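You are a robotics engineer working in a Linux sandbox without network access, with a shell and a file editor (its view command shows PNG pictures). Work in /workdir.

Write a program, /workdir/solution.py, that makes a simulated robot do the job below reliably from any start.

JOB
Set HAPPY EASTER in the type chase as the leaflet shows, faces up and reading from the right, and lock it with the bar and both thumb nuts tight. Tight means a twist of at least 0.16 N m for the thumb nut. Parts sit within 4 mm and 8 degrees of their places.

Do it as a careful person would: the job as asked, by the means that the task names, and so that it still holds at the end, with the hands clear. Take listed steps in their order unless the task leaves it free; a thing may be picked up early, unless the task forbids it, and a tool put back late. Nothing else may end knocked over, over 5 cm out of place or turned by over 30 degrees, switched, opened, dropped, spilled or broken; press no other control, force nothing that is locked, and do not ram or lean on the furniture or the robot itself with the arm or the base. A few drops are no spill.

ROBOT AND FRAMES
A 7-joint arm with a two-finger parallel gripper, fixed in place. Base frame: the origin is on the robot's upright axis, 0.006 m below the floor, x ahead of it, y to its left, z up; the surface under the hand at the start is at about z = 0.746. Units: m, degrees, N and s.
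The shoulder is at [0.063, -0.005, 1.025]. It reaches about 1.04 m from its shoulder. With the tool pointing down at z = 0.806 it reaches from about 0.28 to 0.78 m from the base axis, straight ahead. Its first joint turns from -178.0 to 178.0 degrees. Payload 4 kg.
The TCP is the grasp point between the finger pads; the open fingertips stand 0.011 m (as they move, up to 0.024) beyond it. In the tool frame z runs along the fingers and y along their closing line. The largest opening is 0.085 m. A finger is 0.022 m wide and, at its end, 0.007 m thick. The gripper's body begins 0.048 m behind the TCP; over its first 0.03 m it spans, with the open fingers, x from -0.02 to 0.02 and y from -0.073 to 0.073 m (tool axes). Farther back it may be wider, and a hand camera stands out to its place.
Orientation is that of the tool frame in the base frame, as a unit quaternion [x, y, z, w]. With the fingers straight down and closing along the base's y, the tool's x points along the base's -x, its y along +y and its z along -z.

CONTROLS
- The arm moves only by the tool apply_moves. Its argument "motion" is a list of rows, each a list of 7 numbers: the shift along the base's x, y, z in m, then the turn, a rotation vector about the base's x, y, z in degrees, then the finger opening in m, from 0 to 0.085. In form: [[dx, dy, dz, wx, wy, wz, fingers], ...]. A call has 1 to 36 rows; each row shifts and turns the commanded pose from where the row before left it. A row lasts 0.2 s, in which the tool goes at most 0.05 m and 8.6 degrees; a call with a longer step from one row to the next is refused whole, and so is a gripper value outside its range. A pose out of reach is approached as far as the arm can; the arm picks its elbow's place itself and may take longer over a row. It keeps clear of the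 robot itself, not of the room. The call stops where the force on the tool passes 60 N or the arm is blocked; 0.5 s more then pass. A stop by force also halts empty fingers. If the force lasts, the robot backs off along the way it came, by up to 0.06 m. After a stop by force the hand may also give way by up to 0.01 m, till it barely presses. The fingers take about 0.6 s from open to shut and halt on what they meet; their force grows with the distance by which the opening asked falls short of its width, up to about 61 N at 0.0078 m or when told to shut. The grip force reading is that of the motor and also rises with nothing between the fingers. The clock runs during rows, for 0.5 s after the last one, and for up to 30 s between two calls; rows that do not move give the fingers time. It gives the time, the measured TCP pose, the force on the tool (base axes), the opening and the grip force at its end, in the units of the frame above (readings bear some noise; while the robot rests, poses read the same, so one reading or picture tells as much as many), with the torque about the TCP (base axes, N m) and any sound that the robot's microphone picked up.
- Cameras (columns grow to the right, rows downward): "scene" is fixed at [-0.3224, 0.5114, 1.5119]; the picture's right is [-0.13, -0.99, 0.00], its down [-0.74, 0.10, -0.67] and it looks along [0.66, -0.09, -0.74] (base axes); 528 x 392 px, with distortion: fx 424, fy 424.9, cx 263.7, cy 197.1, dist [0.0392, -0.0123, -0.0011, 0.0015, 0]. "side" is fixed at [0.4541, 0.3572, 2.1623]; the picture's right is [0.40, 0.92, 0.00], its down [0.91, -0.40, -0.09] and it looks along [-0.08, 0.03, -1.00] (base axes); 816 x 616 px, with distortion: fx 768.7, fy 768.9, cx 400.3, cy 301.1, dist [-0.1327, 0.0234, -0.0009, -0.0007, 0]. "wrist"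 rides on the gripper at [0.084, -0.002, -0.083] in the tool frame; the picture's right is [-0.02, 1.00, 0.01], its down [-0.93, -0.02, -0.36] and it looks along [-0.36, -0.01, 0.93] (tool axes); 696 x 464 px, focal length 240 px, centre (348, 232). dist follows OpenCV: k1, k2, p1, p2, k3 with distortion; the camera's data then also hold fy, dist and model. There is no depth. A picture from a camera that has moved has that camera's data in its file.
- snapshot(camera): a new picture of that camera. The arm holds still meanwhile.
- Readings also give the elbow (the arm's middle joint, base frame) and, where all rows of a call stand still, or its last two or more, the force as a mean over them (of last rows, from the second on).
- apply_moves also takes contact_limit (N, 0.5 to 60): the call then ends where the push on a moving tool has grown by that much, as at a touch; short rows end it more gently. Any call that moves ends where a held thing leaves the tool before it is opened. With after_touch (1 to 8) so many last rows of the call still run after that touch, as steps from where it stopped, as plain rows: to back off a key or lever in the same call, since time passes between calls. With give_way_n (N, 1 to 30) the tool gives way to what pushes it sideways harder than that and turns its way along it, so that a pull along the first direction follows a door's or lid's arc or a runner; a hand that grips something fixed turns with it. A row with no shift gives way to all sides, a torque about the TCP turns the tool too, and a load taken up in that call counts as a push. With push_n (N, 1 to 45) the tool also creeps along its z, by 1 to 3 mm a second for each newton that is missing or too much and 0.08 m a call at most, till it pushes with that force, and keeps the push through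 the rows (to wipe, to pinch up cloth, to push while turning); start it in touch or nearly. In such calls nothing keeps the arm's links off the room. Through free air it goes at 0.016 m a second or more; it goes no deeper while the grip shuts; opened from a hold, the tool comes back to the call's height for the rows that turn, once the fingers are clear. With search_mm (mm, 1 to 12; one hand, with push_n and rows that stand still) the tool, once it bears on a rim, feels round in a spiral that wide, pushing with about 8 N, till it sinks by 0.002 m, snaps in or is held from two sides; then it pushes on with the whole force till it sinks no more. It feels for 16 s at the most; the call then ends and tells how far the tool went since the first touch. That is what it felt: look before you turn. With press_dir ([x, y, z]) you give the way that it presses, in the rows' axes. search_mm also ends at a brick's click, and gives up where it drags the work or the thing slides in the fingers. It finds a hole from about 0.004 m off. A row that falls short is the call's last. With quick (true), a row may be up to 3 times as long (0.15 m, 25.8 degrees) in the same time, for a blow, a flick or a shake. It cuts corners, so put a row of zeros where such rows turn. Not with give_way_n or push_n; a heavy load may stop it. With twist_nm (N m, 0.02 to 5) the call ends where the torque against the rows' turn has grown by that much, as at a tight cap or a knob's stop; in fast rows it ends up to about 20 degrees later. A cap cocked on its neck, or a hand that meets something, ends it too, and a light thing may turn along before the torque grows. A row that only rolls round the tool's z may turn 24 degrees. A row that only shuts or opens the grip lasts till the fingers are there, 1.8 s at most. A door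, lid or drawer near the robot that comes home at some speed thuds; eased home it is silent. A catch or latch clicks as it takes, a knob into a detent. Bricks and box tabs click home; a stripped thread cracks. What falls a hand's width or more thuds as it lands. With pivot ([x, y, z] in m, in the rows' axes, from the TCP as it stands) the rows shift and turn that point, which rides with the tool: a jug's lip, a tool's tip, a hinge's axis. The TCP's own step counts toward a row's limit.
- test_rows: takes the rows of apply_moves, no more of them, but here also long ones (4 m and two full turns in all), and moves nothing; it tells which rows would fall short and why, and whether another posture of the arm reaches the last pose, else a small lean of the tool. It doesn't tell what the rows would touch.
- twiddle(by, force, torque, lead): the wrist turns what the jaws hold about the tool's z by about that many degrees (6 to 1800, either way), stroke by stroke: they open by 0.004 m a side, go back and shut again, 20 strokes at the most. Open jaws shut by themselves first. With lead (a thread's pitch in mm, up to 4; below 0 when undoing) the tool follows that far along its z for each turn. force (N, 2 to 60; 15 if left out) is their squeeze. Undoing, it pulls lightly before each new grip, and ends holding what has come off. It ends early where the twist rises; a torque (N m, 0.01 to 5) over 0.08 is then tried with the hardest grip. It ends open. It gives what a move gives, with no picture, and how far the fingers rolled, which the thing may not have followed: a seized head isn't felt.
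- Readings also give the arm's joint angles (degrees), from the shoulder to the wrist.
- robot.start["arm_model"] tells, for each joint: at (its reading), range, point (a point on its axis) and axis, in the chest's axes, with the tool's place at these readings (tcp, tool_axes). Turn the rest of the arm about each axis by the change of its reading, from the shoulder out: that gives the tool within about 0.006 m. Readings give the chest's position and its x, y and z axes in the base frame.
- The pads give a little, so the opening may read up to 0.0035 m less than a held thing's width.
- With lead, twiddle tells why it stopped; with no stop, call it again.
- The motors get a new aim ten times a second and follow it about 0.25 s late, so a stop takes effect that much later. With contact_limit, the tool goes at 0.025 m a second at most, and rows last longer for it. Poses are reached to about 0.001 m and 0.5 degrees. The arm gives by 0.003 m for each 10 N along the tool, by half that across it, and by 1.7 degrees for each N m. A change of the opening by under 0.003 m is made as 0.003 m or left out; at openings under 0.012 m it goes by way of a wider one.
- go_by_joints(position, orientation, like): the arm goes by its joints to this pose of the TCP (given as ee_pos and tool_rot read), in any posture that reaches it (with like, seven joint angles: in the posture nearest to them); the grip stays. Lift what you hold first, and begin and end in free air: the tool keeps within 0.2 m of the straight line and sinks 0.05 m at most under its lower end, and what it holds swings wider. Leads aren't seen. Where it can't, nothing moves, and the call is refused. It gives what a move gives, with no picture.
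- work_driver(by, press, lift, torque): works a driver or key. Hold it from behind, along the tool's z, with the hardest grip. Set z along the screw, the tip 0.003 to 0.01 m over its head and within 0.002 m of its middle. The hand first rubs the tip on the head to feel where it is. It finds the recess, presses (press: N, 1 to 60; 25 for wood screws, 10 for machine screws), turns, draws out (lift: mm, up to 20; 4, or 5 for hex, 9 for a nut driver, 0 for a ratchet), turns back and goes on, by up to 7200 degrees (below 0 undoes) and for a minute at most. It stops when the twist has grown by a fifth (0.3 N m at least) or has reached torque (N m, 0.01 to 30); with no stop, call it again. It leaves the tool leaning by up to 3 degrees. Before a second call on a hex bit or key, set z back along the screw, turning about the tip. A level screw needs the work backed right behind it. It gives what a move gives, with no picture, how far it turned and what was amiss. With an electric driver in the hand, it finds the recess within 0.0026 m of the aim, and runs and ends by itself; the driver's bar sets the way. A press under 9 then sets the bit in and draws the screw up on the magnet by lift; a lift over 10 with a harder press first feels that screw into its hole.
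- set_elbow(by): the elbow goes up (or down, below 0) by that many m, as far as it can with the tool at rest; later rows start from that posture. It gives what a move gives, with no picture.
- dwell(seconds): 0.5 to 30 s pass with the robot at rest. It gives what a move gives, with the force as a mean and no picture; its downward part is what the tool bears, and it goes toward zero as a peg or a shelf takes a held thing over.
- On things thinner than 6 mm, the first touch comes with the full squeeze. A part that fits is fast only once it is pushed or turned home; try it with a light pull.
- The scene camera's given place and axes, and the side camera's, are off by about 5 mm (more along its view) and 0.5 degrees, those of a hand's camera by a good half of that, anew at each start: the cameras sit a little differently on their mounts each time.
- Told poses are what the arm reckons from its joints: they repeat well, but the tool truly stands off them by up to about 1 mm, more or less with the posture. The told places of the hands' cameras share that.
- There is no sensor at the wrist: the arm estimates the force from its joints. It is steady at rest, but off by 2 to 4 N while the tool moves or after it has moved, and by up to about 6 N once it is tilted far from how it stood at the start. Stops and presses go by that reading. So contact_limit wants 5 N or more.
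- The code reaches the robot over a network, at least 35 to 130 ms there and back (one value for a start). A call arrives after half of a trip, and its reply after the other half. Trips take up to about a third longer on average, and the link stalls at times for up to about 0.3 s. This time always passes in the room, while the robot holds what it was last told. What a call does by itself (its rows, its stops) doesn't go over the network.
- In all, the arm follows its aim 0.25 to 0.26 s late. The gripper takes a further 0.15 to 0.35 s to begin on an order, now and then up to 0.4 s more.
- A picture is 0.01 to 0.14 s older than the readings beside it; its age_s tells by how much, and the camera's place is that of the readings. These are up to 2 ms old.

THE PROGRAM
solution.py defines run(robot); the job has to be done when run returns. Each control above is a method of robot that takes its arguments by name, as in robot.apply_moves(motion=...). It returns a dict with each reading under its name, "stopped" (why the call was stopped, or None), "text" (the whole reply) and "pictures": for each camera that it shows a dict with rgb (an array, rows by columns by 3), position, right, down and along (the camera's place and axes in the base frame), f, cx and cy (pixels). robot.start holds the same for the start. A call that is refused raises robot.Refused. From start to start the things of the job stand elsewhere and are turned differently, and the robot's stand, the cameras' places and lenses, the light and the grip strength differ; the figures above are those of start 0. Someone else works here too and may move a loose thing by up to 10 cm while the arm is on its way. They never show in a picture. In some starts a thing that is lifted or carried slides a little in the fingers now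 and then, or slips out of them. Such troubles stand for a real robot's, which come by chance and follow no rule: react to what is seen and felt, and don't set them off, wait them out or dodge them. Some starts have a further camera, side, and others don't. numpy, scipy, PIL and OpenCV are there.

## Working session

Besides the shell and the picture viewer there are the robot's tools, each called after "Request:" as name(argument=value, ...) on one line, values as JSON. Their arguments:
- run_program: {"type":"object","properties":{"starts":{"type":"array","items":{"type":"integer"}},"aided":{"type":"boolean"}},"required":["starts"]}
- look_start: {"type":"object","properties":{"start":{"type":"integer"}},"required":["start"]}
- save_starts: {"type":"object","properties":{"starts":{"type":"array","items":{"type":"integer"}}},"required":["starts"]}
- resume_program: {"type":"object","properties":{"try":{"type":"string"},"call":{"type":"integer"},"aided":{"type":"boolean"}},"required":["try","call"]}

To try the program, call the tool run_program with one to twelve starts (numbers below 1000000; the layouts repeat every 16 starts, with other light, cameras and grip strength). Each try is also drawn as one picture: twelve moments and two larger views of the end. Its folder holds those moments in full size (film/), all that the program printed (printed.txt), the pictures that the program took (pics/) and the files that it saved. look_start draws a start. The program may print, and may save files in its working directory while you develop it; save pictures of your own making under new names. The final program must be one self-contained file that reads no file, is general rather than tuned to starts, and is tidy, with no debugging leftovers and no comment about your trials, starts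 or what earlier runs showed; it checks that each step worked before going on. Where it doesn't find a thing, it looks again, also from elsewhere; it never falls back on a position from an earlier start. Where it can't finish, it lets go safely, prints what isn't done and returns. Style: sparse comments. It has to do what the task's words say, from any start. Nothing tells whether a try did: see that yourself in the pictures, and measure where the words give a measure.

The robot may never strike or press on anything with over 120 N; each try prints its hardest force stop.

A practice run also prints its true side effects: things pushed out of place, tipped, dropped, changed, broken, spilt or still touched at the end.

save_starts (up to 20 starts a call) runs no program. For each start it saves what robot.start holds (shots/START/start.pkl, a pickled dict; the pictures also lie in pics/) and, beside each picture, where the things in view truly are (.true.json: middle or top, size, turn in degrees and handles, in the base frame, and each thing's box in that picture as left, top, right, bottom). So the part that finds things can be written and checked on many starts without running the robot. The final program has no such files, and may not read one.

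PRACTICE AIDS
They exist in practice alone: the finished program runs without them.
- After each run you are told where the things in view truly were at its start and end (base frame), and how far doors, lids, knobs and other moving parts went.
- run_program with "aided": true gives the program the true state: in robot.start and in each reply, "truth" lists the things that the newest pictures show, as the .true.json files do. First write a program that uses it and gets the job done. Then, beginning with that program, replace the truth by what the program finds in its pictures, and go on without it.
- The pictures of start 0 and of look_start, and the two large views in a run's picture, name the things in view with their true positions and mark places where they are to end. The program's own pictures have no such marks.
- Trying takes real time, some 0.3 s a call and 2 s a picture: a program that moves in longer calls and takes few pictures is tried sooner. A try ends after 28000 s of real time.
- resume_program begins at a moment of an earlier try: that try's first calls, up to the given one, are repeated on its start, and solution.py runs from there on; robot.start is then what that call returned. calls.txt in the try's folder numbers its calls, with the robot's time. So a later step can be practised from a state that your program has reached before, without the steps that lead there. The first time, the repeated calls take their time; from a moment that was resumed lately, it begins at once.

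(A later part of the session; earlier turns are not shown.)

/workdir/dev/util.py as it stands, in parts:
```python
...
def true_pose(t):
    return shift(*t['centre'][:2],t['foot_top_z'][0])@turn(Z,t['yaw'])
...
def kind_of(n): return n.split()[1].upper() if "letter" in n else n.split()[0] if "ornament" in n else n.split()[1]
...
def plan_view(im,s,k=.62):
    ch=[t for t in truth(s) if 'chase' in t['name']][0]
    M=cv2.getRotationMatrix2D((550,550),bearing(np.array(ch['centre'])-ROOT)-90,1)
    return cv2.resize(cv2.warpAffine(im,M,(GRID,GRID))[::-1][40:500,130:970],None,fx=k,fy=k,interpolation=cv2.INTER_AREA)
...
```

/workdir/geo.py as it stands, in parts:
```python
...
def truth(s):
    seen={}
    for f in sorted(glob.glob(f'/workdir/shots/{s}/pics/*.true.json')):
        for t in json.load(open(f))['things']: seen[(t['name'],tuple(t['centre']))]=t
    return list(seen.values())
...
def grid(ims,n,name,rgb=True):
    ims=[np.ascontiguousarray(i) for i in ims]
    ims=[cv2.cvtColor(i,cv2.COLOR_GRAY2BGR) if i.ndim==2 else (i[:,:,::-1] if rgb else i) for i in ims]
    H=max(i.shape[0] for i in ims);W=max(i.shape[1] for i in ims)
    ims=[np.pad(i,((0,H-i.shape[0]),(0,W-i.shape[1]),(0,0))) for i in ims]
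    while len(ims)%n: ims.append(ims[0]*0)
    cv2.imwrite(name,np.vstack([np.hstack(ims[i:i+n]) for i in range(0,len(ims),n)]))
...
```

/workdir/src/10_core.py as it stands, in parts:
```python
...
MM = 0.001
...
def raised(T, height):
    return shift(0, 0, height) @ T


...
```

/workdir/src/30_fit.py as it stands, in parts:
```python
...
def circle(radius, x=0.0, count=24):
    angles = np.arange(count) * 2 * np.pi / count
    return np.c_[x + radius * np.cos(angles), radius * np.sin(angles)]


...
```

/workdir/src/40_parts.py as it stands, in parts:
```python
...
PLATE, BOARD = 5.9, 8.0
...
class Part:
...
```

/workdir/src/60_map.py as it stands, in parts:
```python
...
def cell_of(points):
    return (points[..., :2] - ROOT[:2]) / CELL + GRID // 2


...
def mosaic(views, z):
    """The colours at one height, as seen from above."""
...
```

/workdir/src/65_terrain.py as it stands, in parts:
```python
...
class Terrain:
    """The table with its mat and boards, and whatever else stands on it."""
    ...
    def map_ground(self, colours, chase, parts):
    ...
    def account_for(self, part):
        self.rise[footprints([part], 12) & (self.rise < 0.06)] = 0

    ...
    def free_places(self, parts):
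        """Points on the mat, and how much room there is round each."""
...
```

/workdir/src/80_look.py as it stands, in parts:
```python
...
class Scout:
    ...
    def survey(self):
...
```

```bash
cd /workdir && cat src/80_look.py src/85_plan.py
```

```text
# ---------------------------------------------------------------- looking

SIGHT_LINES = np.array([Z] + [apply(turn(Z, side) @ turn(Y, slant), Z) for slant in (18, 36, 52) for side in range(0, 360, 40)])
SLANTS = angle_between(SIGHT_LINES, Z)
NEEDED = collections.Counter(["bar", *(kind for _, row in ROWS for kind in row), "nut", "nut"])
CLEAR = 0.038  # over the table: above any part that lies on a board
SURE = 0.6


class Scout:
    """Moves the hand's camera about and keeps track of where things are.

    Loose parts have their poses in the base frame, seated ones in the chase's and the held one in the tool's.
    """

    def __init__(self, arm, azimuth):
        self.arm, self.azimuth = arm, azimuth
        self.terrain = self.chase = self.held = None
        self.loose, self.seated, self.views, self.doubts = [], [], [], []

    def in_hand(self):
        return [self.held.at(self.arm.pose @ self.held.pose)] if self.held else []

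    def parts(self):
        return self.loose + [part.at(self.chase.pose @ part.pose) for part in self.seated]

    def missing(self):
        return NEEDED - collections.Counter(part.kind for part in self.parts() + self.in_hand())

    def airspace(self):
        heights = self.terrain.heights([self.chase, *self.parts()])
        return np.maximum(cv2.dilate(heights, disc(3)) + 4 * MM, self.terrain.table + CLEAR)

    def hand_and_load(self):
        extra = apply(self.held.pose, surface(self.held.box, 6 * MM)) if self.held else hand_points(self.arm.opening)[::3]
        return np.vstack([hand_points(self.arm.width), extra])

    def above(self, pose, least=0.0):
        """A hand pose raised till the hand and its load are clear of the parts."""
        return raised(pose, max(self.terrain.table + CLEAR + 2 * MM - apply(pose, self.hand_and_load())[:, 2].min(), least))

    def travel(self, pose):
        self.arm.go(route(self.arm.stance, to_stance(pose), self.airspace(), self.hand_and_load()), rest=2)

    def overview(self, offset=0):
        """Pictures from two arcs high over the table."""
        arm, views = self.arm, []
        sweep = np.linspace(self.azimuth - 60 - offset, min(self.azimuth + 60 + offset, LEFTMOST), 11)
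        arm.opening = OPEN
        if self.chase:
            self.travel(from_stance((self.azimuth, 0.4, ROOT[2] + 0.12, 0, 3, 0)))
        else:
            arm.glide(raised(arm.aim, ROOT[2] + 0.11 - arm.stance[2]), 0.04)
        arm.square_up((self.azimuth, 0.4, ROOT[2] + 0.12, 0, 3, 0))
        for stance in ([(a, 0.35, ROOT[2] + 0.12, 0, 3, 0) for a in sweep]
                       + [(a, 0.5, ROOT[2] + 0.085, 0, 19, 0) for a in sweep[::-1]]):
            arm.sweep(stance)
            views.append(arm.look())
        return views

    def look_at(self, target, line_cost, reach=0.14, width=0.03, twists=around(150, 30), leans=(0, 18, 34)):
        """A picture of a point from the handiest place; line_cost rates each of the SIGHT_LINES."""
        arm = self.arm
        twist, lean, line, far = lattice(twists, leans, np.arange(len(SIGHT_LINES)), (1, 1.25, 1.6, 2.1, 2.8)).T
        sight = SIGHT_LINES[np.int32(line)]
        poses = from_stance(vector(bearing(target - ROOT), 0, 0, twist, lean, 0))
        poses[:, :3, 3] = target + sight * (reach * far)[:, None] - poses[:, :3, :3] @ origin(arm.mount)
        room = cv2.distanceTransform(np.pad(arm.sample.free, 1), cv2.DIST_L2, 3)
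        room = pick(room, arm.sample.project(apply(inverse(poses @ arm.mount), target), np.eye(4)))
        cost = line_cost[np.int32(line)] + effort(arm.stance, to_stance(poses)) + 35 * far + abs(lean) / 10
        fit = reachable(poses) & (room > arm.sample.f * width / (reach * far)) & np.isfinite(cost)
        if not self.held:
            arm.opening = OPEN
        heights, points = cv2.dilate(self.airspace(), disc(4)) + 2 * MM, self.hand_and_load()
        for i in sorted(np.flatnonzero(fit), key=cost.__getitem__):
            beam = target + np.outer(np.linspace(0.04, reach * far[i], 20), sight[i])
            if (clearance(heights, poses[i:i + 1], points)[0] > 0
                    and np.all(beam[:, 2] > self.terrain.table + pick(self.terrain.rise, cell_of(beam)) - 0.02)):
                self.travel(poses[i])
                self.views.append(arm.look())
                return self.views[-1]
        raise Mishap("there is no place to look from")

    def look_around(self, point):
        """Pictures of a point's surroundings from several sides."""
        self.views = []
        for side in turn(Z, bearing(point - ROOT) + np.arange(0, 360, 72))[:, :3, 0]:
            with contextlib.suppress(Mishap):
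                self.look_at(point, angle_between(SIGHT_LINES, Z + side / 3), 0.24, 0.09)
        if not self.views:
            raise Mishap("there is no place to look from")
        return list(self.views)

    def survey(self):
        for offset in (0, 25, 12):
            views = self.overview(offset)
            self.terrain = Terrain(*measure_clutter(views))
            self.chase = find_chase(views, self.terrain.table)
            if self.chase and self.calibrate(views):
                self.take_stock(views, self.chase.centre, 0.8)
                self.terrain.map_ground(mosaic(views, self.terrain.table + 5 * MM), self.chase, self.loose)
                return
        raise Mishap("the chase was not found")

    def calibrate(self, views):
        """Find how the camera truly sits on the hand, from pictures of the chase with the hand turned every way."""
        def place(state, view):
            return nudged(chase.pose, state) @ scaled(chase.scale + state[6] / 100), view.told @ nudged(np.eye(4), state[7:])

        chase, self.views = self.chase, []
        for twist, leans in ((0, (0, 15)), (75, (-28, -15)), (150, (0,)), (150, (25, 15)), (0, (-25, -15)),
                             (-75, (0,)), (-150, (-30, -15)), (-150, (0,))):
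            with contextlib.suppress(Mishap):
                self.look_at(origin(chase.pose), abs(SLANTS - 25) / 3, 0.17, 0.045, twist + around(15, 15), leans)
        sightings = [(chase.shape, view, view.free, place) for view in self.views + views_on(chase.centre, views, 12)]
        state, share, _ = fit_edges(sightings, [4, 4, 8, 0.05, 0.05, 1, 2, 3, 3, 5, 0.3, 0.3, 0.3], (14, 10, 8, 6, 4, 3, 2, 2, 1.5))
        if share < 0.6:
            return False
        self.arm.correction = nudged(np.eye(4), state[7:])
        self.chase = Part("chase", nudged(chase.pose, state), float(np.mean(chase.scale)) + state[6] / 100).levelled()
        self.terrain.table = origin(self.chase.pose)[2] - PLATE * MM
        for view in self.views + views:
            view.correct(self.arm.correction)
        return True

    def see_chase(self, view, others=()):
        """Follow the chase; returns whether the picture shows it."""
        seen = found_again(self.chase, [view], [3, 3, 0.3, 0, 0, 1], [*self.parts(), *self.in_hand(), *others])
        if seen:
            self.chase = seen.at(raised(seen.pose, 0.3 * (self.terrain.table + PLATE * MM - origin(seen.pose)[2])))
        return seen is not None

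    def find_chase_again(self):
        views = self.look_around(self.chase.centre)
        found = find_chase(views, self.terrain.table)
        if not found:
            raise Mishap("the chase is out of sight")
        pose = raised(found.pose, origin(self.chase.pose)[2] - origin(found.pose)[2])
        self.chase = self.chase.at(pose).fitted(views, [3, 3, 0.3, 0, 0, 1])

    def examine(self, middle, thorough=True):
        """Look closely at a place, and add the part that lies there to the loose ones."""
        part = self.identify(middle, thorough)
        if part is None or any(np.linalg.norm(part.centre - other.centre) < 12 * MM for other in self.parts()):
            return False
        if part.kind == "S" and part.tilt < 5:
            views = [self.look_at(part.centre, 3 * SLANTS, 0.1, 0.02, side * np.arange(20, 160, 20), (-20, 0, 18, 34))
                     for side in (1, -1)]
            if np.mean([turned_round(part.fitted([view], [1, 1, 0, 0, 0, 1]), view) for view in views]) > 0.5:
                part = part.turned(180)
        self.loose.append(part)
        self.terrain.account_for(part)
        return True

    def identify(self, middle, thorough):
        views = [view for view in views_on(middle, self.views, 3) if np.linalg.norm(view.eye - middle) < 0.19]
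        if all(angle_between(view.eye - middle, Z) > 28 for view in views):
            views.append(self.look_at(middle, SLANTS / 2, 0.125))
        if all(angle_between(view.eye - middle, views[-1].eye - middle) < 20 for view in views):
            views.append(self.look_at(middle, 2 * np.maximum(33 - angle_between(SIGHT_LINES, views[-1].eye - middle), 0)))
        known = (views, self.chase.scale, self.parts())
        found = list(read_block(middle, [Z], *known))
        if best_of(found) and best_of(found)[0].share > SURE + 0.12:
            return best_of(found)[0]
        found += [read_nut(middle, *known), *read_block(middle, SIGHT_LINES[1:], *known)]
        body = read_plain_block(middle, *known)
        if best_of(found)[0].share > SURE:
            return best_of(found)[0]
        if body.share < SURE - 0.15 and not thorough:
            return None
        sides = [sign * body.pose[:3, axis] for axis in (0, 1) for sign in (1, -1)]
        for side in sorted(sides, key=lambda side: -dot(side, views[-1].eye - middle)):
            if not facing(views, body.centre, side * 0.8):
                with contextlib.suppress(Mishap):
                    slant = angle_between(SIGHT_LINES, side)
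                    views.append(self.look_at(body.centre, np.where(slant < 56, slant, np.inf), leans=(-20, 0, 18, 34)))
            for block in best_of(read_block(body.centre, [side, unit(side + Z / 2)], *known)):
                if block.share > SURE:
                    return block
        body = body.fitted(views, [1, 1, 1, 0, 0, 2, 4, 4, 4], hidden_by=known[2])
        if body.share < SURE:
            return None
        face_down = all(facing(views, body.centre, side) for side in sides)
        return body.at(about(body.centre, turn(sides[0], 180 * face_down)) @ body.pose)

    def take_stock(self, views, centre, reach):
        """Examine what stands out in some pictures round a point, and fainter marks while parts are missing."""
        terrain = self.terrain
        if self.missing()["bar"] and (bar := find_bar(views, terrain.table, self.chase.scale)):
            self.loose.append(bar)
            terrain.account_for(bar)
        strength = small_things(views, terrain.table + np.array([0.021, 0.029]))
        strength *= np.clip(2.3 * (1 - range_from(centre) / reach), 0, 1) * (1 - 0.5 * footprints([self.chase], 3))
        strength[(cv2.medianBlur(np.uint8(terrain.rise > 0), 31) > 0) | (range_from(ROOT) > 0.93)] = 0
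        strength[footprints(self.parts(), 3)] = 0
        cells = peaks(strength, 6, 0.7)
        clear = min(np.sum(pick(strength, cells) > 1.8), self.missing().total() + 2)
        spots = point_of(cells[:clear + 6], terrain.table + 0.015)
        spots[:clear] = spots[np.argsort(bearing(spots[:clear] - ROOT))]
        for i, spot in enumerate(spots):
            if (i < clear or self.missing()) and not pick(footprints(self.parts(), 3), cell_of(spot)):
                with contextlib.suppress(Mishap):
                    self.examine(spot, i < clear)

    def search(self, views, centre, reach):
        """Forget the loose parts that are no longer where they were, and take stock again."""
        for part in [part for part in self.loose if np.linalg.norm(part.centre - centre) < reach]:
            near = views_on(part.centre, views, 4)
            others = [other for other in self.parts() if other is not part]
            if near and part.fitted(near, [1, 1, 1, 1, 1, 2], (3, 2, 1.5), others).share < 0.45:
                self.loose.remove(part)
        self.take_stock(views, centre, reach)

    def find(self, kind):
        """The loose part of a kind that lies nearest the chase, or else a block that could not be read."""
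        while self.doubts:
            point = np.r_[self.doubts.pop()[:2], self.terrain.table + 0.015]
            self.search(self.look_around(point), point, 0.22)
        for again in (False, True):
            if again:
                self.views = []
                self.search(self.overview(), self.chase.centre, 0.9)
            found = ([part for part in self.loose if part.kind == kind]
                     or [part for part in self.loose if part.kind == "block" and kind in FACES])
            if found:
                return min(found, key=lambda part: np.linalg.norm(part.centre - self.chase.centre))
        raise Mishap("it was not found")


# ---------------------------------------------------------------- choosing grips: hand poses in a part's frame

Grip = collections.namedtuple("Grip", "cost pose width room")
SQUEEZE = 9 * MM


def fingertips_at(frames, width):
    return frames @ DOWN @ shift(0, 0, -fingertip(width))


def lean(poses):
    return angle_between(poses[..., :3, 2], -Z)


def all_grips(part):
    """Ways to hold a part, in groups that share a width, rated by how much of the pads bears on it and where."""
    body, sides = part.box.copy(), [*turn(Z, range(0, 360, 90)), *turn(X, (90, -90))]
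    if part.kind == "nut":
        body[0, 2], sides = NUT_NECK * MM * part.scale, turn(Z, bearing(part.pose[2]) + np.arange(0, 360, 45))
    pad = lattice(around(10, 2), [0], np.arange(1, 24, 2)) * MM
    angle, u, v = lattice(np.arange(-180, 180, 7.5), around(0.75, 0.25), around(0.8, 0.2)).T
    for side in sides:
        size = np.ptp(body, axis=0) if part.kind == "nut" else abs(np.ptp(body, axis=0) @ side[:3, :3])
        tips = shift(u * size[0] / 2, 0, v * size[2] / 2) @ turn(Y, angle)
        poses = fingertips_at(shift(body.mean(0)) @ side @ tips, size[1])
        near = (lean(part.pose @ poses) < 64) & (size[1] < 0.06)
        points = apply(tips[near], pad)
        bears = np.all(abs(points) < size / [7 if part.kind == "nut" else 2, 2, 2], 2)
        area = bears.sum(1) + 0.01
        off_centre = np.linalg.norm(np.sum(points * bears[..., None], 1), axis=1) / area
        costs = 8 * np.log(100 / area) + 0.3 * off_centre / MM
        yield [Grip(cost, pose, size[1], 0) for cost, pose in zip(costs[area > 9], poses[near][area > 9])]


def usable(poses, heights, opening):
    fit = reachable(poses) & reachable(raised(poses, 0.035))
    fit[fit] = clearance(heights, poses[fit], hand_points(opening)) > 1.5 * MM
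    return fit


def grips_at(pose, grips, heights, stance=None):
    """Those of some equally wide grips that have room at a part's pose, the handiest first."""
    if not grips:
        return []
    hands = pose @ np.array([grip.pose for grip in grips])
    costs = lean(hands) / 5 + 40 * abs(hands[:, 2, 1]) + 150 * np.maximum(posture(hands)[0] - 0.68, 0)
    if stance is not None:
        costs += 0.2 * effort(stance, to_stance(hands))
    narrow, wide = (usable(hands, heights, grips[0].width + room) for room in (7 * MM, 14 * MM))
    found = [grip._replace(cost=grip.cost + costs[i] + 5 * (not wide[i]), room=(14 if wide[i] else 7) * MM)
             for i, grip in enumerate(grips) if narrow[i]]
    return sorted(found, key=lambda grip: grip.cost)


def block_grips(block):
    """From front and back, above the bar, with the pads clear of the neighbour on the right."""
    return [Grip(abs(tilt) * 2 + back, fingertips_at(
        shift(block.size[0] / 2 - PAD - (1.5 + back + abs(tilt) / 8) * MM, 0, (BAR_TOP * block.scale + 2.5 + abs(tilt) / 10) * MM)
        @ turn(Y, tilt) @ turn(Z, side), block.size[1]), block.size[1], 0) for tilt, back, side in lattice((0, 8, -8), (0, 3), (0, 180))]


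def stroke_for(nut, heights):
    """The grip on a seated nut from which the hand can turn it farthest clockwise, and how far that is."""
    options = []
    for tilt in (0, 6, -6, 12, -12):
        yaws = bearing(nut.centre - ROOT) - bearing(nut.pose[:3, 0]) - around(156, 12)
        grips = fingertips_at(shift(0, 0, (NUT_NECK * nut.scale + 0.5) * MM) @ turn(Z, yaws) @ turn(Y, tilt), nut.size[1])
        runs = ndimage.find_objects(ndimage.label(usable(nut.pose @ grips, heights, nut.size[1] + SQUEEZE))[0])
        options += [(12 * (run.stop - run.start - 1), abs(tilt), grips[run.start]) for run, in runs]
    sweep, _, pose = max(options or [(0, 0, None)], key=lambda option: option[0] / (3 + option[1]))
    if sweep < 36:
        raise Mishap("there is no room to turn the nut")
    return Grip(0, pose, nut.size[1], 0), sweep


def seating_grips(part, heights):
    """Grips with which a part can be put where it is."""
    if part.kind == "nut":
        return [stroke_for(part, heights)[0]]
    if part.kind in FACES:
        return grips_at(part.pose, block_grips(part), heights)
    across = [grip for grips in all_grips(part) for grip in grips if abs(grip.pose[1, 1]) > 0.9]
    return grips_at(part.pose, across, heights)[:400]


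def same_ways(kind):
    """The turns that leave a part looking the same."""
    return range(0, 360, 15) if kind == "nut" else (0, 180) if kind in ("bar", "H", "daisy") else (0,)


def plan_rest(part, grips, onward, heights, places, rooms):
    """One of some grips and a hand pose that sets the part on the mat, as far upright as one move gets it."""
    tipping = fingertips_at(shift(part.box.mean(0)) @ turn(Z, np.repeat(range(0, 360, 90), 2)) @ turn(Y, [32, -32] * 4), 0.024)
    spots = (shift(places)[:, None] @ turn(Z, range(0, 360, 20))).reshape(-1, 4, 4)
    crowding = np.repeat(0.3 / rooms + 20 * abs(np.linalg.norm(places[:, :2] - ROOT[:2], axis=1) - 0.5), 18)

    @functools.lru_cache(None)
    def resting(*up):
        rest = turning(np.array(up), Z) @ shift(-part.box.mean(0))
        rest = raised(rest, -apply(rest, part.rim())[:, 2].min())
        later = np.array([grip.pose for grip in onward[:4]]) if up[2] > 0.5 and onward else tipping
        stuck = ~usable((spots[:, None] @ rest @ later).reshape(-1, 4, 4), heights, 0.04).reshape(len(spots), -1).any(1)
        return rest, crowding + 25 * stuck + 45 * (1 - up[2])

    options = []
    for grip, quarter, short in itertools.product(grips, range(0, 360, 90), (0, 9, -9, 18, -18)):
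        axis = grip.pose[:3, 1] * [1, 1, 0] if part.kind == "nut" else np.round(grip.pose[:3, 1])
        rest, costs = resting(*np.round(apply(turn(unit(axis), quarter), X if axis[2] else Z), 4))
        release = rest @ about(part.box.mean(0), turn(axis, short))
        release = raised(release, 0.5 * MM - apply(release, part.rim())[:, 2].min()) @ grip.pose
        if lean(release) < 64 and apply(release, hand_points(0.032))[:, 2].min() > 1.5 * MM:
            options.append((costs + grip.cost + lean(release) / 5 + abs(short) / 2 + 1e4 * ~reachable(spots @ release), grip, release))
    costs = np.reshape([option[0] for option in options], (-1, len(spots)))
    for option, spot in zip(*np.unravel_index(np.argsort(costs, axis=None)[:4000], costs.shape)):
        _, grip, release = options[option]
        hand = spots[spot:spot + 1] @ release
        load = apply(inverse(grip.pose), surface(part.box, 6 * MM))
        if usable(hand, heights, grip.width + 14 * MM)[0] and clearance(heights, hand, load)[0] > -6 * MM:
            return grip, hand[0]
    raise Mishap("there is no way to take it and set it down")
```

```bash
cd /workdir && cat src/90_job.py dev/tail_log.py dev/tail_job.py dev/util.py
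```

```text
# ---------------------------------------------------------------- the job

PITCH = 1 * MM


def seats(scale):
    """Every part in its place in the chase's frame, in the leaflet's order."""
    places = [("bar", 0, 0, 0)]
    for side, row in ROWS:
        lefts = WALL_X - np.cumsum([WIDTHS[kind] for kind in row])
        places += [(kind, left + WIDTHS[kind] / 2, side * (WALL_Y + DEPTH / 2) / 2, 0) for kind, left in zip(row, lefts)]
    places += [("nut", side * STUD_X, 0, BAR_TOP) for side in (1, -1)]
    return [Part(kind, shift(np.array(place) * MM * scale), scale) for kind, *place in places]


class Compositor(Scout):
    """Takes the parts one by one and puts them into the chase."""

    def do_job(self):
        self.survey()
        places = seats(self.chase.scale)
        for stage in (places[:-2], places):
            for _ in range(3):
                for seat in stage:
                    if seat not in self.seated:
                        self.install(seat)
                self.inspect()
                if all(seat in self.seated for seat in stage):
                    break
            else:
                raise Mishap("not all parts stay in their places")

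    def install(self, seat):
        failures, chance = [], np.random.default_rng(0)
        for _ in range(14):
            try:
                self.recover()
                if self.advance(seat, lambda grip: grip.cost + chance.normal(0, 2 * len(failures))):
                    return
            except Mishap as trouble:
                failures.append(str(trouble))
                if failures.count(failures[-1]) > 4:
                    break
        raise Mishap(f"{seat.kind}: {failures[-1] if failures else 'it could not be brought into a good grip'}")

    def advance(self, seat, rating):
        """Seat a part, or else move it to where it can be taken better. Returns whether it is seated."""
        part = self.find(seat.kind)
        onward = seating_grips(seat.at(self.chase.pose @ seat.pose), self.surroundings(part)) if part.kind == seat.kind else []
        heights = self.terrain.heights([self.chase, *(other for other in self.parts() if other is not part)])
        direct = [(grip, way) for way in same_ways(part.kind) if part.tilt < (15 if part.kind == "bar" else 5)
                  for grip in grips_at(part.turned(way).pose, onward, heights, self.arm.stance)]
        if direct:
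            grip, way = min(direct, key=lambda option: rating(option[0]))
            part.pose = part.turned(way).pose
            self.take(part, grip)
            self.put_in(seat)
            return True
        by_direction = {}
        for grip in sorted((grip for grips in all_grips(part) for grip in grips_at(part.pose, grips, heights, self.arm.stance)), key=rating):
            by_direction.setdefault(grip.pose[:3, :3].tobytes(), []).append(grip._replace(cost=rating(grip)))
        grips = [grip for group in by_direction.values() for grip in group[:13:4]]
        grip, hand = plan_rest(part, grips, onward, heights, *self.terrain.free_places([self.chase, *self.parts()]))
        self.take(part, grip)
        self.set_down(hand)
        return False

    def surroundings(self, but=None):
        return self.terrain.heights([self.chase, *(part for part in self.loose if part is not but)])

    def recover(self):
        """Get the hand empty and into free air."""
        self.lift()
        if self.held:
            self.see_held(self.arm.look())
            grip = Grip(0, inverse(self.held.pose), self.arm.width, 0)
            things = [self.chase, *self.parts()]
            self.set_down(plan_rest(self.held, [grip], [], self.terrain.heights(things), *self.terrain.free_places(things))[1])

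    def lift(self, least=0.0):
        pose = self.above(self.arm.aim, least)
        if distance(pose, self.arm.aim) > 2 * MM:
            self.arm.glide(pose, 0.012, rest=2)

    def take(self, part, grip):
        arm = self.arm
        arm.opening = grip.width + grip.room
        self.travel(self.above(part.pose @ grip.pose, 0.024))
        self.loose.remove(part)
        self.views, self.doubts = [], [part.centre]
        slack = 0.1 if swing(part.pose, part.levelled().pose) < 0.1 else 1
        seen = found_again(part, [arm.look()], [1.5, 1.5, 0.3, slack, slack, 1.5], self.parts())
        if seen is None or distance(seen.pose, part.pose) > 4 * MM:
            raise Mishap("it is not where it was")
        hand = seen.pose @ grip.pose
        if arm.feel(raised(self.above(hand, 0.024), -4 * MM), hand) and distance(arm.pose, hand) > 2.5 * MM:
            raise Mishap("the fingers met something")
        arm.fingers(grip.width - SQUEEZE)
        if abs(arm.width - grip.width) > 3.5 * MM:
            arm.fingers(grip.width + grip.room)
            raise Mishap("the fingers did not close on it")
        self.held, self.doubts = part.at(inverse(grip.pose)), []
        self.lift(0.016)
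        self.check_hold(arm.look())

    def check_grip(self):
        if self.arm.width < self.arm.opening + 2 * MM:
            self.held, self.doubts = None, [origin(self.arm.pose)]
            raise Mishap("it slipped out of the fingers")

    def see_held(self, view):
        """Measure how the part sits in the fingers."""
        self.check_grip()
        part, hand = self.in_hand()[0], self.arm.pose
        found = [found_again(part, [view], [1, 0.4, 0.4, 0.2, 2, 0.6], [], hand)]
        if found[0] is None or found[0].share < SURE or distance(found[0].pose, part.pose) > 1.2 * MM:
            offsets = lattice(around(12, 1), [0], around(10, 1)) * MM @ hand[:3, :3].T
            guesses = [part.at(about(part.centre, turn(hand[:3, 1], angle)) @ part.pose).slid([view], offsets) for angle in around(40, 4)]
            found += [found_again(guess, [view], [2, 0.4, 2, 0.2, 4, 0.6], [], hand) for guess in best_of(guesses, 3)]
            if found[0]:
                found[0].share += 0.08
        for seen in best_of(filter(None, found)):
            self.held = seen.at(inverse(hand) @ seen.pose)
            return distance(seen.pose, part.pose) < 2.2 * MM and swing(seen.pose, part.pose) < 5
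        return False

    def check_hold(self, view):
        if not self.see_held(view):
            raise Mishap("it slid in the fingers")

    def release(self, room):
        part = self.in_hand()[0]
        self.held, self.views, self.doubts = None, [], [part.centre]
        self.arm.fingers(self.arm.width + room)
        self.lift(0.024)
        return part

    def set_down(self, hand):
        self.travel(self.above(hand))
        self.check_hold(self.arm.look())
        lowest = apply(hand @ self.held.pose, self.held.rim())[:, 2].min()
        hand = raised(hand, self.terrain.table + 0.5 * MM - lowest)
        if self.arm.feel(hand) and distance(self.arm.pose, hand) > 5 * MM:
            self.check_grip()
            self.terrain.mat[footprints(self.in_hand(), 15)] = 0
            raise Mishap("the place on the mat is not free")
        part = self.release(14 * MM)
        if part.kind != "bar" and self.examine(part.centre):
            self.doubts = []

    def put_in(self, seat):
        arm, scale = self.arm, self.chase.scale
        room = (origin(seat.pose)[0] - seat.size[0] / 2 + WALL_X * MM * scale) * (seat.kind in FACES)
        entry = shift(-min(room / 2, 3 * MM), 0, 0.7 * MM) @ seat.pose
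        for _ in range(4):
            self.travel(self.above(self.chase.pose @ entry @ inverse(self.held.pose)))
            view = arm.look()
            if not self.see_chase(view):
                self.find_chase_again()
                continue
            self.check_hold(view)
            hand = self.chase.pose @ entry @ inverse(self.held.pose)
            if distance(self.above(hand), arm.pose) < 2.5 * MM and swing(hand, arm.pose) < 2:
                break
        else:
            raise Mishap("it could not be lined up with its place")
        self.lower(hand, (7.2 if seat.kind == "nut" else 4) * MM * scale)
        if seat.kind == "nut":
            self.tighten(seat)
        else:
            if room > 5 * MM:
                arm.feel(shift(3.6 * MM * self.chase.pose[:3, 0]) @ arm.aim)
            self.release(8 * MM)
        view = arm.look()
        self.see_chase(view, [seat.at(self.chase.pose @ seat.pose)])
        if not self.in_place(seat, [view]) and not self.in_place(seat, self.views_of_chase()):
            raise Mishap("it does not sit in its place")
        self.seated, self.doubts = [*self.seated, seat], []

    def lower(self, hand, slack):
        """Bring the held part down, and feel for the opening if it lands on a rim."""
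        arm = self.arm
        for _ in range(3):
            height = origin(arm.pose)[2] - origin(hand)[2]
            touched = arm.feel(raised(hand, max(height - 3 * MM, 0)), hand)
            self.check_grip()
            if not touched or origin(arm.pose)[2] - origin(hand)[2] < slack:
                return
            arm.follow([arm.aim], rest=2, push_n=6, search_mm=3, press_dir=[0, 0, -1])
            arm.aim = arm.pose
            hand = raised(arm.pose, origin(hand)[2] - origin(arm.pose)[2])
        raise Mishap("it does not go down into its place")

    def see_nut(self, seat):
        """How far the chase has turned about a nut's stud, and how high the nut stands over the bar."""
        view, before, stud = self.arm.look(), self.chase, origin(self.chase.pose @ seat.pose)
        offsets = lattice(around(1, 1), around(1, 1), [0]) * MM
        self.chase = best_of(before.at(about(stud, turn(Z, -angle)) @ before.pose).slid([view], offsets) for angle in range(30))[0]
        if not self.see_chase(view, [seat.at(self.chase.pose @ seat.pose)]):
            self.chase = before
        nut = seat.at(self.chase.pose @ seat.pose)
        seen = nut.slid([view], np.outer(np.arange(-1, 12, 0.5) * MM, Z)).fitted([view], [0.1, 0.1, 2, 0, 0, 0], (3, 2, 1.5))
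        return wrap(bearing(before.pose[:3, 0]) - bearing(self.chase.pose[:3, 0])), origin(seen.pose)[2] - origin(nut.pose)[2]

    def screw(self, seat, angle, step, **options):
        """Turn the hand clockwise about a stud, following the thread. Returns whether it was stopped."""
        angles = np.arange(step, angle + step / 2, step)
        turns = about(origin(self.chase.pose @ seat.pose), turn(Z, -angles))
        return self.arm.follow(raised(turns @ self.arm.aim, -PITCH * angles / 360), rest=1, **options) is not None

    def press(self):
        self.arm.follow([raised(self.arm.aim, -3 * MM)])

    def is_tight(self, seat, idle):
        """Try the nut in small steps: it is tight if it resists, or takes the pressed chase along."""
        twists, turned = [], 0
        for _ in range(3):
            for _ in range(2):
                self.screw(seat, 1.2, 1.2)
                twists.append(self.arm.twist - idle)
            turned += self.see_nut(seat)[0]
            if turned > 1.5:
                return True
        return np.mean(twists[1:]) > 0.24

    def tighten(self, seat):
        """Run the held nut down stroke by stroke, slowly at the end, and let it go."""
        arm, idle, total = self.arm, [0.0], 0
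        grip, sweep = stroke_for(seat.at(self.chase.pose @ seat.pose), self.surroundings())
        height = self.see_nut(seat)[1]
        while total < 12 * 360:
            self.press()
            left = sweep
            while left > 0:
                free = min(left, 24 * ((height - 0.9 * MM) / PITCH * 360 // 24))
                angle = free if free > 0 else min(left, 24)
                start = arm.stance[3]
                stopped = self.screw(seat, angle, 6 if free > 0 else 4, twist_nm=0.25)
                angle = max(start - arm.stance[3], 4) if stopped else angle
                left, total, height = left - angle, total + angle, height - PITCH * angle / 360
                turned = self.see_nut(seat)[0]
                if stopped or turned > 1.5 or arm.twist - np.median(idle) > 0.2:
                    if stopped:
                        self.press()
                    if height < 2 * MM and self.is_tight(seat, np.median(idle)):
                        self.release(SQUEEZE)
                        return
                    left -= 12
                else:
                    idle.append(arm.twist)
                left -= left % 12
            arm.fingers(grip.width + SQUEEZE)
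            hand = raised(self.chase.pose @ seat.pose, max(height, 0)) @ grip.pose
            back = np.linspace(arm.stance[3] - to_stance(hand)[3], 0, 2 + sweep // 8)
            arm.go(about(origin(self.chase.pose @ seat.pose), turn(Z, back)) @ hand)
            height = self.see_nut(seat)[1]
            arm.fingers(grip.width - SQUEEZE)
            self.check_grip()
        self.release(SQUEEZE)
        raise Mishap("it does not get tight")

    def in_place(self, seat, views):
        part = seat.at(self.chase.pose @ seat.pose)
        others = [other.at(self.chase.pose @ other.pose) for other in self.seated if other is not seat]
        views = views_on(part.centre, views, 3) or views
        near = part.slid(views, lattice(around(3, 0.5), around(1, 0.5), [0]) * MM @ part.pose[:3, :3].T)
        seen = found_again(near, views, [1, 1, 0.5, 2, 2, 2], others)
        return seen is not None and distance(seen.pose, part.pose) < 3 * MM and seen.tilt < (1.5 if seat.kind == "bar" else 5)

    def views_of_chase(self):
        self.find_chase_again()
        return list(self.views)

    def inspect(self):
        views = self.views_of_chase()
        for seat in [seat for seat in self.seated if not self.in_place(seat, views)]:
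            self.seated.remove(seat)
            self.doubts = [self.chase.centre]


def run(robot):
    scene = robot.start["pictures"]["scene"]
    eye, along = np.array(scene["position"]), np.array(scene["along"])
    job = Compositor(Arm(robot), float(bearing(eye + along * (0.75 - eye[2]) / along[2] - ROOT)))
    try:
        job.do_job()
        print("HAPPY EASTER is set and both nuts are tight.")
    except (Mishap, robot.Refused) as trouble:
        for _ in range(3 if job.chase else 0):
            with contextlib.suppress(Mishap, robot.Refused):
                job.recover()
        left = NEEDED - collections.Counter(seat.kind for seat in job.seated)
        print(f"Stopped: {trouble}. Not in place: {', '.join(left.elements())}.")


# ================= dev only: recording
import pickle as _pickle, time as _time, traceback as _tb
np.set_printoptions(precision=2, suppress=True, linewidth=200)
_LOG = open("log.txt", "w", buffering=1) if "_REPLAY" not in globals() else None
_CALLS = []
def log(*a):
    print(f"[{len(_CALLS) - 1}]", *[round(float(x), 3) if isinstance(x, (float, np.floating)) else x for x in a], file=_LOG)
def show(T):
    return "(%.1f %.1f %.1f yaw %.1f tilt %.1f)" % (*origin(T) / MM, bearing(T[:3, 0]), angle_between(T[:3, 2], Z))
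class _Recorder:
    def __init__(self, robot):
        self._r, self.start, self.Refused = robot, robot.start, robot.Refused
        self._keep("start", {}, robot.start)
    def _keep(self, name, kw, reply):
        r = dict(reply)
        r["pictures"] = {c: {k: v for k, v in p.items() if k != "rgb"} for c, p in (r.get("pictures") or {}).items()}
        _CALLS.append((name, kw, r))
        if r.get("stopped") or name not in ("apply_moves", "snapshot", "start") or any(w in r["text"] for w in ("sound", "heard", "reach", "short")):
            log("  ", name, {k: v for k, v in kw.items() if k != "motion"}, r["text"].split("time_s")[0].strip()[:400].replace("\n", " | "), r.get("force"), r.get("sound", ""))
    def __getattr__(self, name):
        def call(**kw):
            reply = getattr(self._r, name)(**kw)
            self._keep(name, kw, reply)
            return reply
        return call
def _recorded(body):
    def run(robot):
        t0 = _time.time()
        try:
            body(_Recorder(robot))
        except Exception:
            log(_tb.format_exc()); print("CRASH", _tb.format_exc()[-300:])
        finally:
            log("real", _time.time() - t0, "cpu", _time.process_time())
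            if _LOG: _pickle.dump(_CALLS, open("calls.pkl", "wb"))
    return run

def _fmt(x):
    if isinstance(x, Part): return "%s%s s%.2f" % (x.kind, show(x.pose), x.share)
    if isinstance(x, Grip): return "grip(c%.0f w%.0f r%.0f lean%.0f)" % (x.cost, x.width / MM, x.room / MM, lean(x.pose))
    if isinstance(x, np.ndarray): return str(np.int32(to_stance(x) * [1, 1000, 1000, 1, 1, 1])) if x.shape == (4, 4) else str(np.round(x / MM).astype(int)) if x.size == 3 else "."
    if isinstance(x, (float, np.floating)): return "%.4g" % x
    if isinstance(x, tuple): return "(" + ", ".join(map(_fmt, x)) + ")"
    return str(x) if isinstance(x, (str, int, bool, np.bool_, type(None))) else "."
def _trace(owner, name, after=None, before=False):
    f = globals()[name] if owner is None else getattr(owner, name)
    def g(*a, **k):
        args = " ".join(s for s in map(_fmt, a) if s != ".")
        if before: log(name, args, "t=%.0f" % [c[2]["time_s"] for c in _CALLS if "time_s" in c[2]][-1])
        try: r = f(*a, **k)
        except Mishap as e:
            if not getattr(e, "told", 0): log("!!", name, args, e); e.told = 1
            raise
        if not before: log(" ", name, args, "->", _fmt(r), after(r, *a) if after else "")
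        return r
    if owner is None: globals()[name] = g
    else: setattr(owner, name, g)
def _fa(part, views, spread, others, axes=np.eye(4), f=found_again):
    r = f(part, views, spread, others, axes)
    s = r or part.fitted(views, spread, (6, 4, 3, 2, 1.5), others, axes)
    L = [round(face_likeness(s, v), 2) for v in facing(views, s.centre, s.pose[:3, 2])[:1]] if s.kind in FACES else []
    log("    fit", part.kind, "ok" if r else "NO", "s%.2f" % s.share, *L, np.round(gap(inverse(axes) @ part.pose, inverse(axes) @ s.pose), 1))
    if _LOG: _FITS.append((len(_CALLS) - 1, [(p.kind, p.pose, p.scale) for p in [part, *others]], [v.call for v in views], spread, axes))
    return r
found_again, _FITS = _fa, []
def _look(self, f=Arm.look):
    v = f(self); v.call = len(_CALLS) - 1; return v
Arm.look = _look
for _n in ("install", "take", "set_down", "put_in", "tighten", "inspect", "search", "overview", "find_chase_again"): _trace(Compositor, _n, before=True)
for _n in ("identify", "in_place", "see_nut", "is_tight"): _trace(Compositor, _n)
_trace(Compositor, "advance")
_trace(Compositor, "recover", lambda r, s: np.int32([c[2]["joint angles"] for c in _CALLS if "joint angles" in c[2]][-1]))
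_trace(Compositor, "lower", lambda r, s, h, k: (origin(s.arm.pose) - origin(h)) / MM)
_trace(Compositor, "screw", lambda r, s, *a: "twist %.2f fz %.1f" % (s.arm.twist, _CALLS[-1][2]["force"][2]))
_trace(Compositor, "calibrate", lambda r, s, v: (gap(np.eye(4), s.arm.correction), _fmt(s.chase), s.chase.scale))
_trace(Compositor, "take_stock", lambda r, s, *a: (dict(s.missing()), [p.kind for p in s.loose if p.kind not in NEEDED]))
def _init(self, *a, f=Compositor.__init__):
    global _JOB
    _JOB = self; f(self, *a)
Compositor.__init__ = _init
def _body(robot, f=run):
    try: f(robot)
    finally:
        if _LOG: _pickle.dump((_FITS, _JOB.arm.correction), open("fits.pkl", "wb"))
run = _recorded(_body)
import os
os.environ['OMP_NUM_THREADS']=os.environ['OPENBLAS_NUM_THREADS']='1'
import sys,glob,os,time,json,pickle; sys.path.insert(0,'/workdir')
for _f in sorted(glob.glob('/workdir/src/*.py')): exec(compile(open(_f).read(),_f,'exec'))
import geo
from geo import grid,zoom,loadpic,truth,start
np.set_printoptions(precision=4,suppress=True,linewidth=170)
def mount_of(s):
    st=start(s); H=shift(st['ee_pos']); H[:3,:3]=Rotation.from_quat(st['tool_rot']).as_matrix()
    return inverse(H)@View(st['pictures']['wrist']).told
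def views_of(run,s):
    M=mount_of(s); out=[]
    for f in sorted(glob.glob(f'/workdir/runs/{run}_start{s}/pics/*wrist.png'))[1:]:
        p=loadpic(f); out.append(View(p,View(p).told@inverse(M)))
    return out
def true_pose(t):
    return shift(*t['centre'][:2],t['foot_top_z'][0])@turn(Z,t['yaw'])
def draw(view,items,k=1,im=None):
    im=cv2.resize(view.rgb,None,fx=k,fy=k,interpolation=cv2.INTER_CUBIC) if im is None else im
    for shape,pose in items:
        P,_,_,dark=visible_edges(shape,apply(np.linalg.inv(pose),view.eye))
        for q,d in zip(view.project(apply(pose,P)),dark):
            if abs(q).max()<2000: cv2.circle(im,tuple(np.int32(((q+.5)*k-.5)*16)),12,(0,255,255) if d else (255,0,255),-1,cv2.LINE_AA,4)
    return im
def record(run):
    """calls of a run, and pic(i) -> picture dict of call i"""
    d=run if '/' in run else '/workdir/runs/'+run
    C=pickle.load(open(d+'/calls.pkl','rb'))
    F=sorted(glob.glob(d+'/pics/*wrist.png'),key=lambda f:int(os.path.basename(f).split('_')[0]))
    files=dict(zip([i for i,c in enumerate(C) if 'wrist' in c[2]['pictures']],F))
    def pic(i): return dict(C[i][2]['pictures']['wrist'],rgb=cv2.imread(files[i])[:,:,::-1].copy())
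    pic.files=files
    return C,pic
def kind_of(n): return n.split()[1].upper() if "letter" in n else n.split()[0] if "ornament" in n else n.split()[1]
SURVEYS={7:'013',18:'014',21:'014',24:'014',25:'015',26:'015',28:'015',31:'015',16:'016',27:'016'}
def hand_of(c):
    H=shift(c['ee_pos']); H[:3,:3]=Rotation.from_quat(c['tool_rot']).as_matrix(); return H
def survey(s,corrected=True):
    """overview views, calibration views, close views, (table, rise)"""
    r=f'{SURVEYS[s]}_start{s}'; C,pic=record(r)
    V=[view_at(C,pic,i) for i in sorted(pic.files)[2:]]
    f=f'/workdir/runs/{r}/clutter.pkl'
    if not os.path.exists(f): pickle.dump(measure_clutter(V[:22]),open(f,'wb'))
    if corrected:
        l=[l for l in open(f'/workdir/runs/{r}/log.txt') if ' cal ' in l][0]
        K=nudged(np.eye(4),np.array(l.split('[')[2].split(']')[0].split(),float))
        for v in V: v.correct(K)
    return V[:22],V[22:30],V[30:],pickle.load(open(f,'rb'))
def plan_view(im,s,k=.62):
    ch=[t for t in truth(s) if 'chase' in t['name']][0]
    M=cv2.getRotationMatrix2D((550,550),bearing(np.array(ch['centre'])-ROOT)-90,1)
    return cv2.resize(cv2.warpAffine(im,M,(GRID,GRID))[::-1][40:500,130:970],None,fx=k,fy=k,interpolation=cv2.INTER_AREA)
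def view_at(C,pic,i,K=np.eye(4)):
    c=[c[2] for c in C[:i+1] if 'ee_pos' in c[2]][-1]
    return View(pic(i),hand_of(c),c['width'],K)
```

```bash
cd /workdir && cat geo.py | head -60; python3 - <<'E'
from dev.util import *
for t in truth(21)[:6]: print(t)
print([t['name'] for t in truth(21)])
E
```

```text
import numpy as np, cv2, pickle, json, glob
def K(p): return np.array([[p['f'],0,p['cx']],[0,p.get('fy',p['f']),p['cy']],[0,0,1.]])
def Rm(p): return np.array([p['right'],p['down'],p['along']],float)
def ray(p,uv):
    uv=np.array(uv,float).reshape(-1,1,2)
    n=cv2.undistortPoints(uv,K(p),np.array(p.get('dist',np.zeros(5)),float)).reshape(-1,2)
    return np.c_[n,np.ones(len(n))]@Rm(p)
def onz(p,uv,z):
    d=ray(p,uv); o=np.array(p['position'])
    return o+d*((z-o[2])/d[:,2])[:,None]
def proj(p,P):
    c=(np.array(P,float).reshape(-1,3)-p['position'])@Rm(p).T
    return cv2.projectPoints(c,np.zeros(3),np.zeros(3),K(p),np.array(p.get('dist',np.zeros(5)),float))[0].reshape(-1,2)
def tri(obs):
    A=np.zeros((3,3));b=np.zeros(3)
    for p,uv in obs:
        d=ray(p,uv)[0];d/=np.linalg.norm(d);M=np.eye(3)-np.outer(d,d);A+=M;b+=M@p['position']
    return np.linalg.solve(A,b)
def start(s): return pickle.load(open(f'/workdir/shots/{s}/start.pkl','rb'))
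def truth(s):
    seen={}
    for f in sorted(glob.glob(f'/workdir/shots/{s}/pics/*.true.json')):
        for t in json.load(open(f))['things']: seen[(t['name'],tuple(t['centre']))]=t
    return list(seen.values())
def ortho(p,o,ex,ey,w,h,res):
    u=(np.arange(int(w/res))-(int(w/res)-1)/2)*res; v=(np.arange(int(h/res))-(int(h/res)-1)/2)*res
    U,V=np.meshgrid(u,-v); P=np.array(o)+U[...,None]*np.array(ex)+V[...,None]*np.array(ey)
    q=proj(p,P.reshape(-1,3)).reshape(*U.shape,2).astype(np.float32)
    return cv2.remap(p['rgb'],q[...,0],q[...,1],cv2.INTER_CUBIC)
def grid(ims,n,name,rgb=True):
    ims=[np.ascontiguousarray(i) for i in ims]
    ims=[cv2.cvtColor(i,cv2.COLOR_GRAY2BGR) if i.ndim==2 else (i[:,:,::-1] if rgb else i) for i in ims]
    H=max(i.shape[0] for i in ims);W=max(i.shape[1] for i in ims)
    ims=[np.pad(i,((0,H-i.shape[0]),(0,W-i.shape[1]),(0,0))) for i in ims]
    while len(ims)%n: ims.append(ims[0]*0)
    cv2.imwrite(name,np.vstack([np.hstack(ims[i:i+n]) for i in range(0,len(ims),n)]))
def zoom(p,x0,y0,x1,y1,k):
    im=p['rgb'] if isinstance(p,dict) else p
    return cv2.resize(im[y0:y1,x0:x1],None,fx=k,fy=k,interpolation=cv2.INTER_CUBIC)
def loadpic(f):
    p={k:(np.array(v) if isinstance(v,list) else v) for k,v in json.load(open(f[:-4]+'.json')).items()}
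    p['rgb']=cv2.imread(f)[:,:,::-1].copy(); p['file']=f; return p
{'name': 'type chase', 'centre': [0.571, 0.049, 0.748], 'size': [0.222, 0.092, 0.026], 'yaw': 159.0, 'tilt': 0, 'foot_top_z': [0.735, 0.761], 'box': [303, 120, 412, 274]}
{'name': 'daisy ornament block', 'centre': [0.514, -0.141, 0.754], 'size': [0.015, 0.023, 0.022], 'yaw': 141.0, 'tilt': 0, 'foot_top_z': [0.743, 0.765], 'box': [197, 163, 225, 184]}
{'name': 'letter h block', 'centre': [0.438, -0.22, 0.745], 'size': [0.019, 0.023, 0.022], 'yaw': 166.0, 'tilt': 90, 'foot_top_z': [0.735, 0.755], 'box': [115, 96, 149, 122]}
{'name': 'letter a block', 'centre': [0.668, 0.424, 0.747], 'size': [0.019, 0.023, 0.022], 'yaw': -98.0, 'tilt': 0, 'foot_top_z': [0.736, 0.758], 'box': [557, 249, 585, 267]}
{'name': 'letter p block', 'centre': [0.359, 0.353, 0.747], 'size': [0.017, 0.023, 0.022], 'yaw': -99.0, 'tilt': 0, 'foot_top_z': [0.736, 0.758], 'box': [593, 8, 637, 44]}
{'name': 'letter p block', 'centre': [0.534, 0.446, 0.754], 'size': [0.017, 0.023, 0.022], 'yaw': 87.0, 'tilt': 0, 'foot_top_z': [0.743, 0.765], 'box': [609, 170, 645, 189]}
['type chase', 'daisy ornament block', 'letter h block', 'letter a block', 'letter p block', 'letter p block', 'letter y block', 'daisy ornament block', 'letter e block', 'letter a block', 'letter s block', 'letter t block', 'letter e block', 'letter r block', 'egg ornament block', 'lock bar']
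```

```bash
cd /workdir && cat > dev/t6.py <<'E'
from dev.util import *
for s in map(int,sys.argv[1:]):
    t0=time.time()
    V,cal,close,(table,rise)=survey(s)
    T=truth(s); ch=T[0]; scale=ch['size'][0]/.232
    table=ch['foot_top_z'][0]
    chase=Part('chase',raised(true_pose(ch),PLATE*MM),scale)
    loose=[Part(kind_of(t['name']),true_pose(t),scale) for t in T[1:] if t['tilt']<5]
    ter=Terrain(table,rise.copy())
    for p in loose: ter.account_for(p)
    col=mosaic(V,table+5*MM)
    ter.map_ground(col,chase,loose)
    im=np.uint8(col).copy()
    im[cv2.Canny(ter.mat*255,50,100)>0]=(255,0,255); im[cv2.Canny(ter.boards*255,50,100)>0]=(0,255,255); im[cv2.Canny(np.uint8(ter.rise>0)*255,50,100)>0]=(255,0,0)
    pl,rooms=ter.free_places([chase,*loose])
    for p in pl: cv2.circle(im,np.int32(cell_of(p)),3,(255,255,0),-1)
    np.save(f'/tmp/g{s}.npy',plan_view(im,s))
    print(s,len(pl),rooms.max(),time.time()-t0)
grid([np.load(f'/tmp/g{s}.npy') for s in sys.argv[1:]],3,'v/a.jpg')
E
python3 -m dev.t6 7 16 18 21 24 25 26 27 28
```

```text
7 12 0.070670016 1.2219109535217285
16 12 0.06489782 1.0590012073516846
18 12 0.069546424 1.01377272605896
21 12 0.07258002 1.058690071105957
24 12 0.078310035 1.0152087211608887
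25 12 0.068577416 0.9931552410125732
26 12 0.07232722 1.0166122913360596
27 12 0.07693363 0.9997849464416504
28 12 0.077762224 0.98189377784729
```

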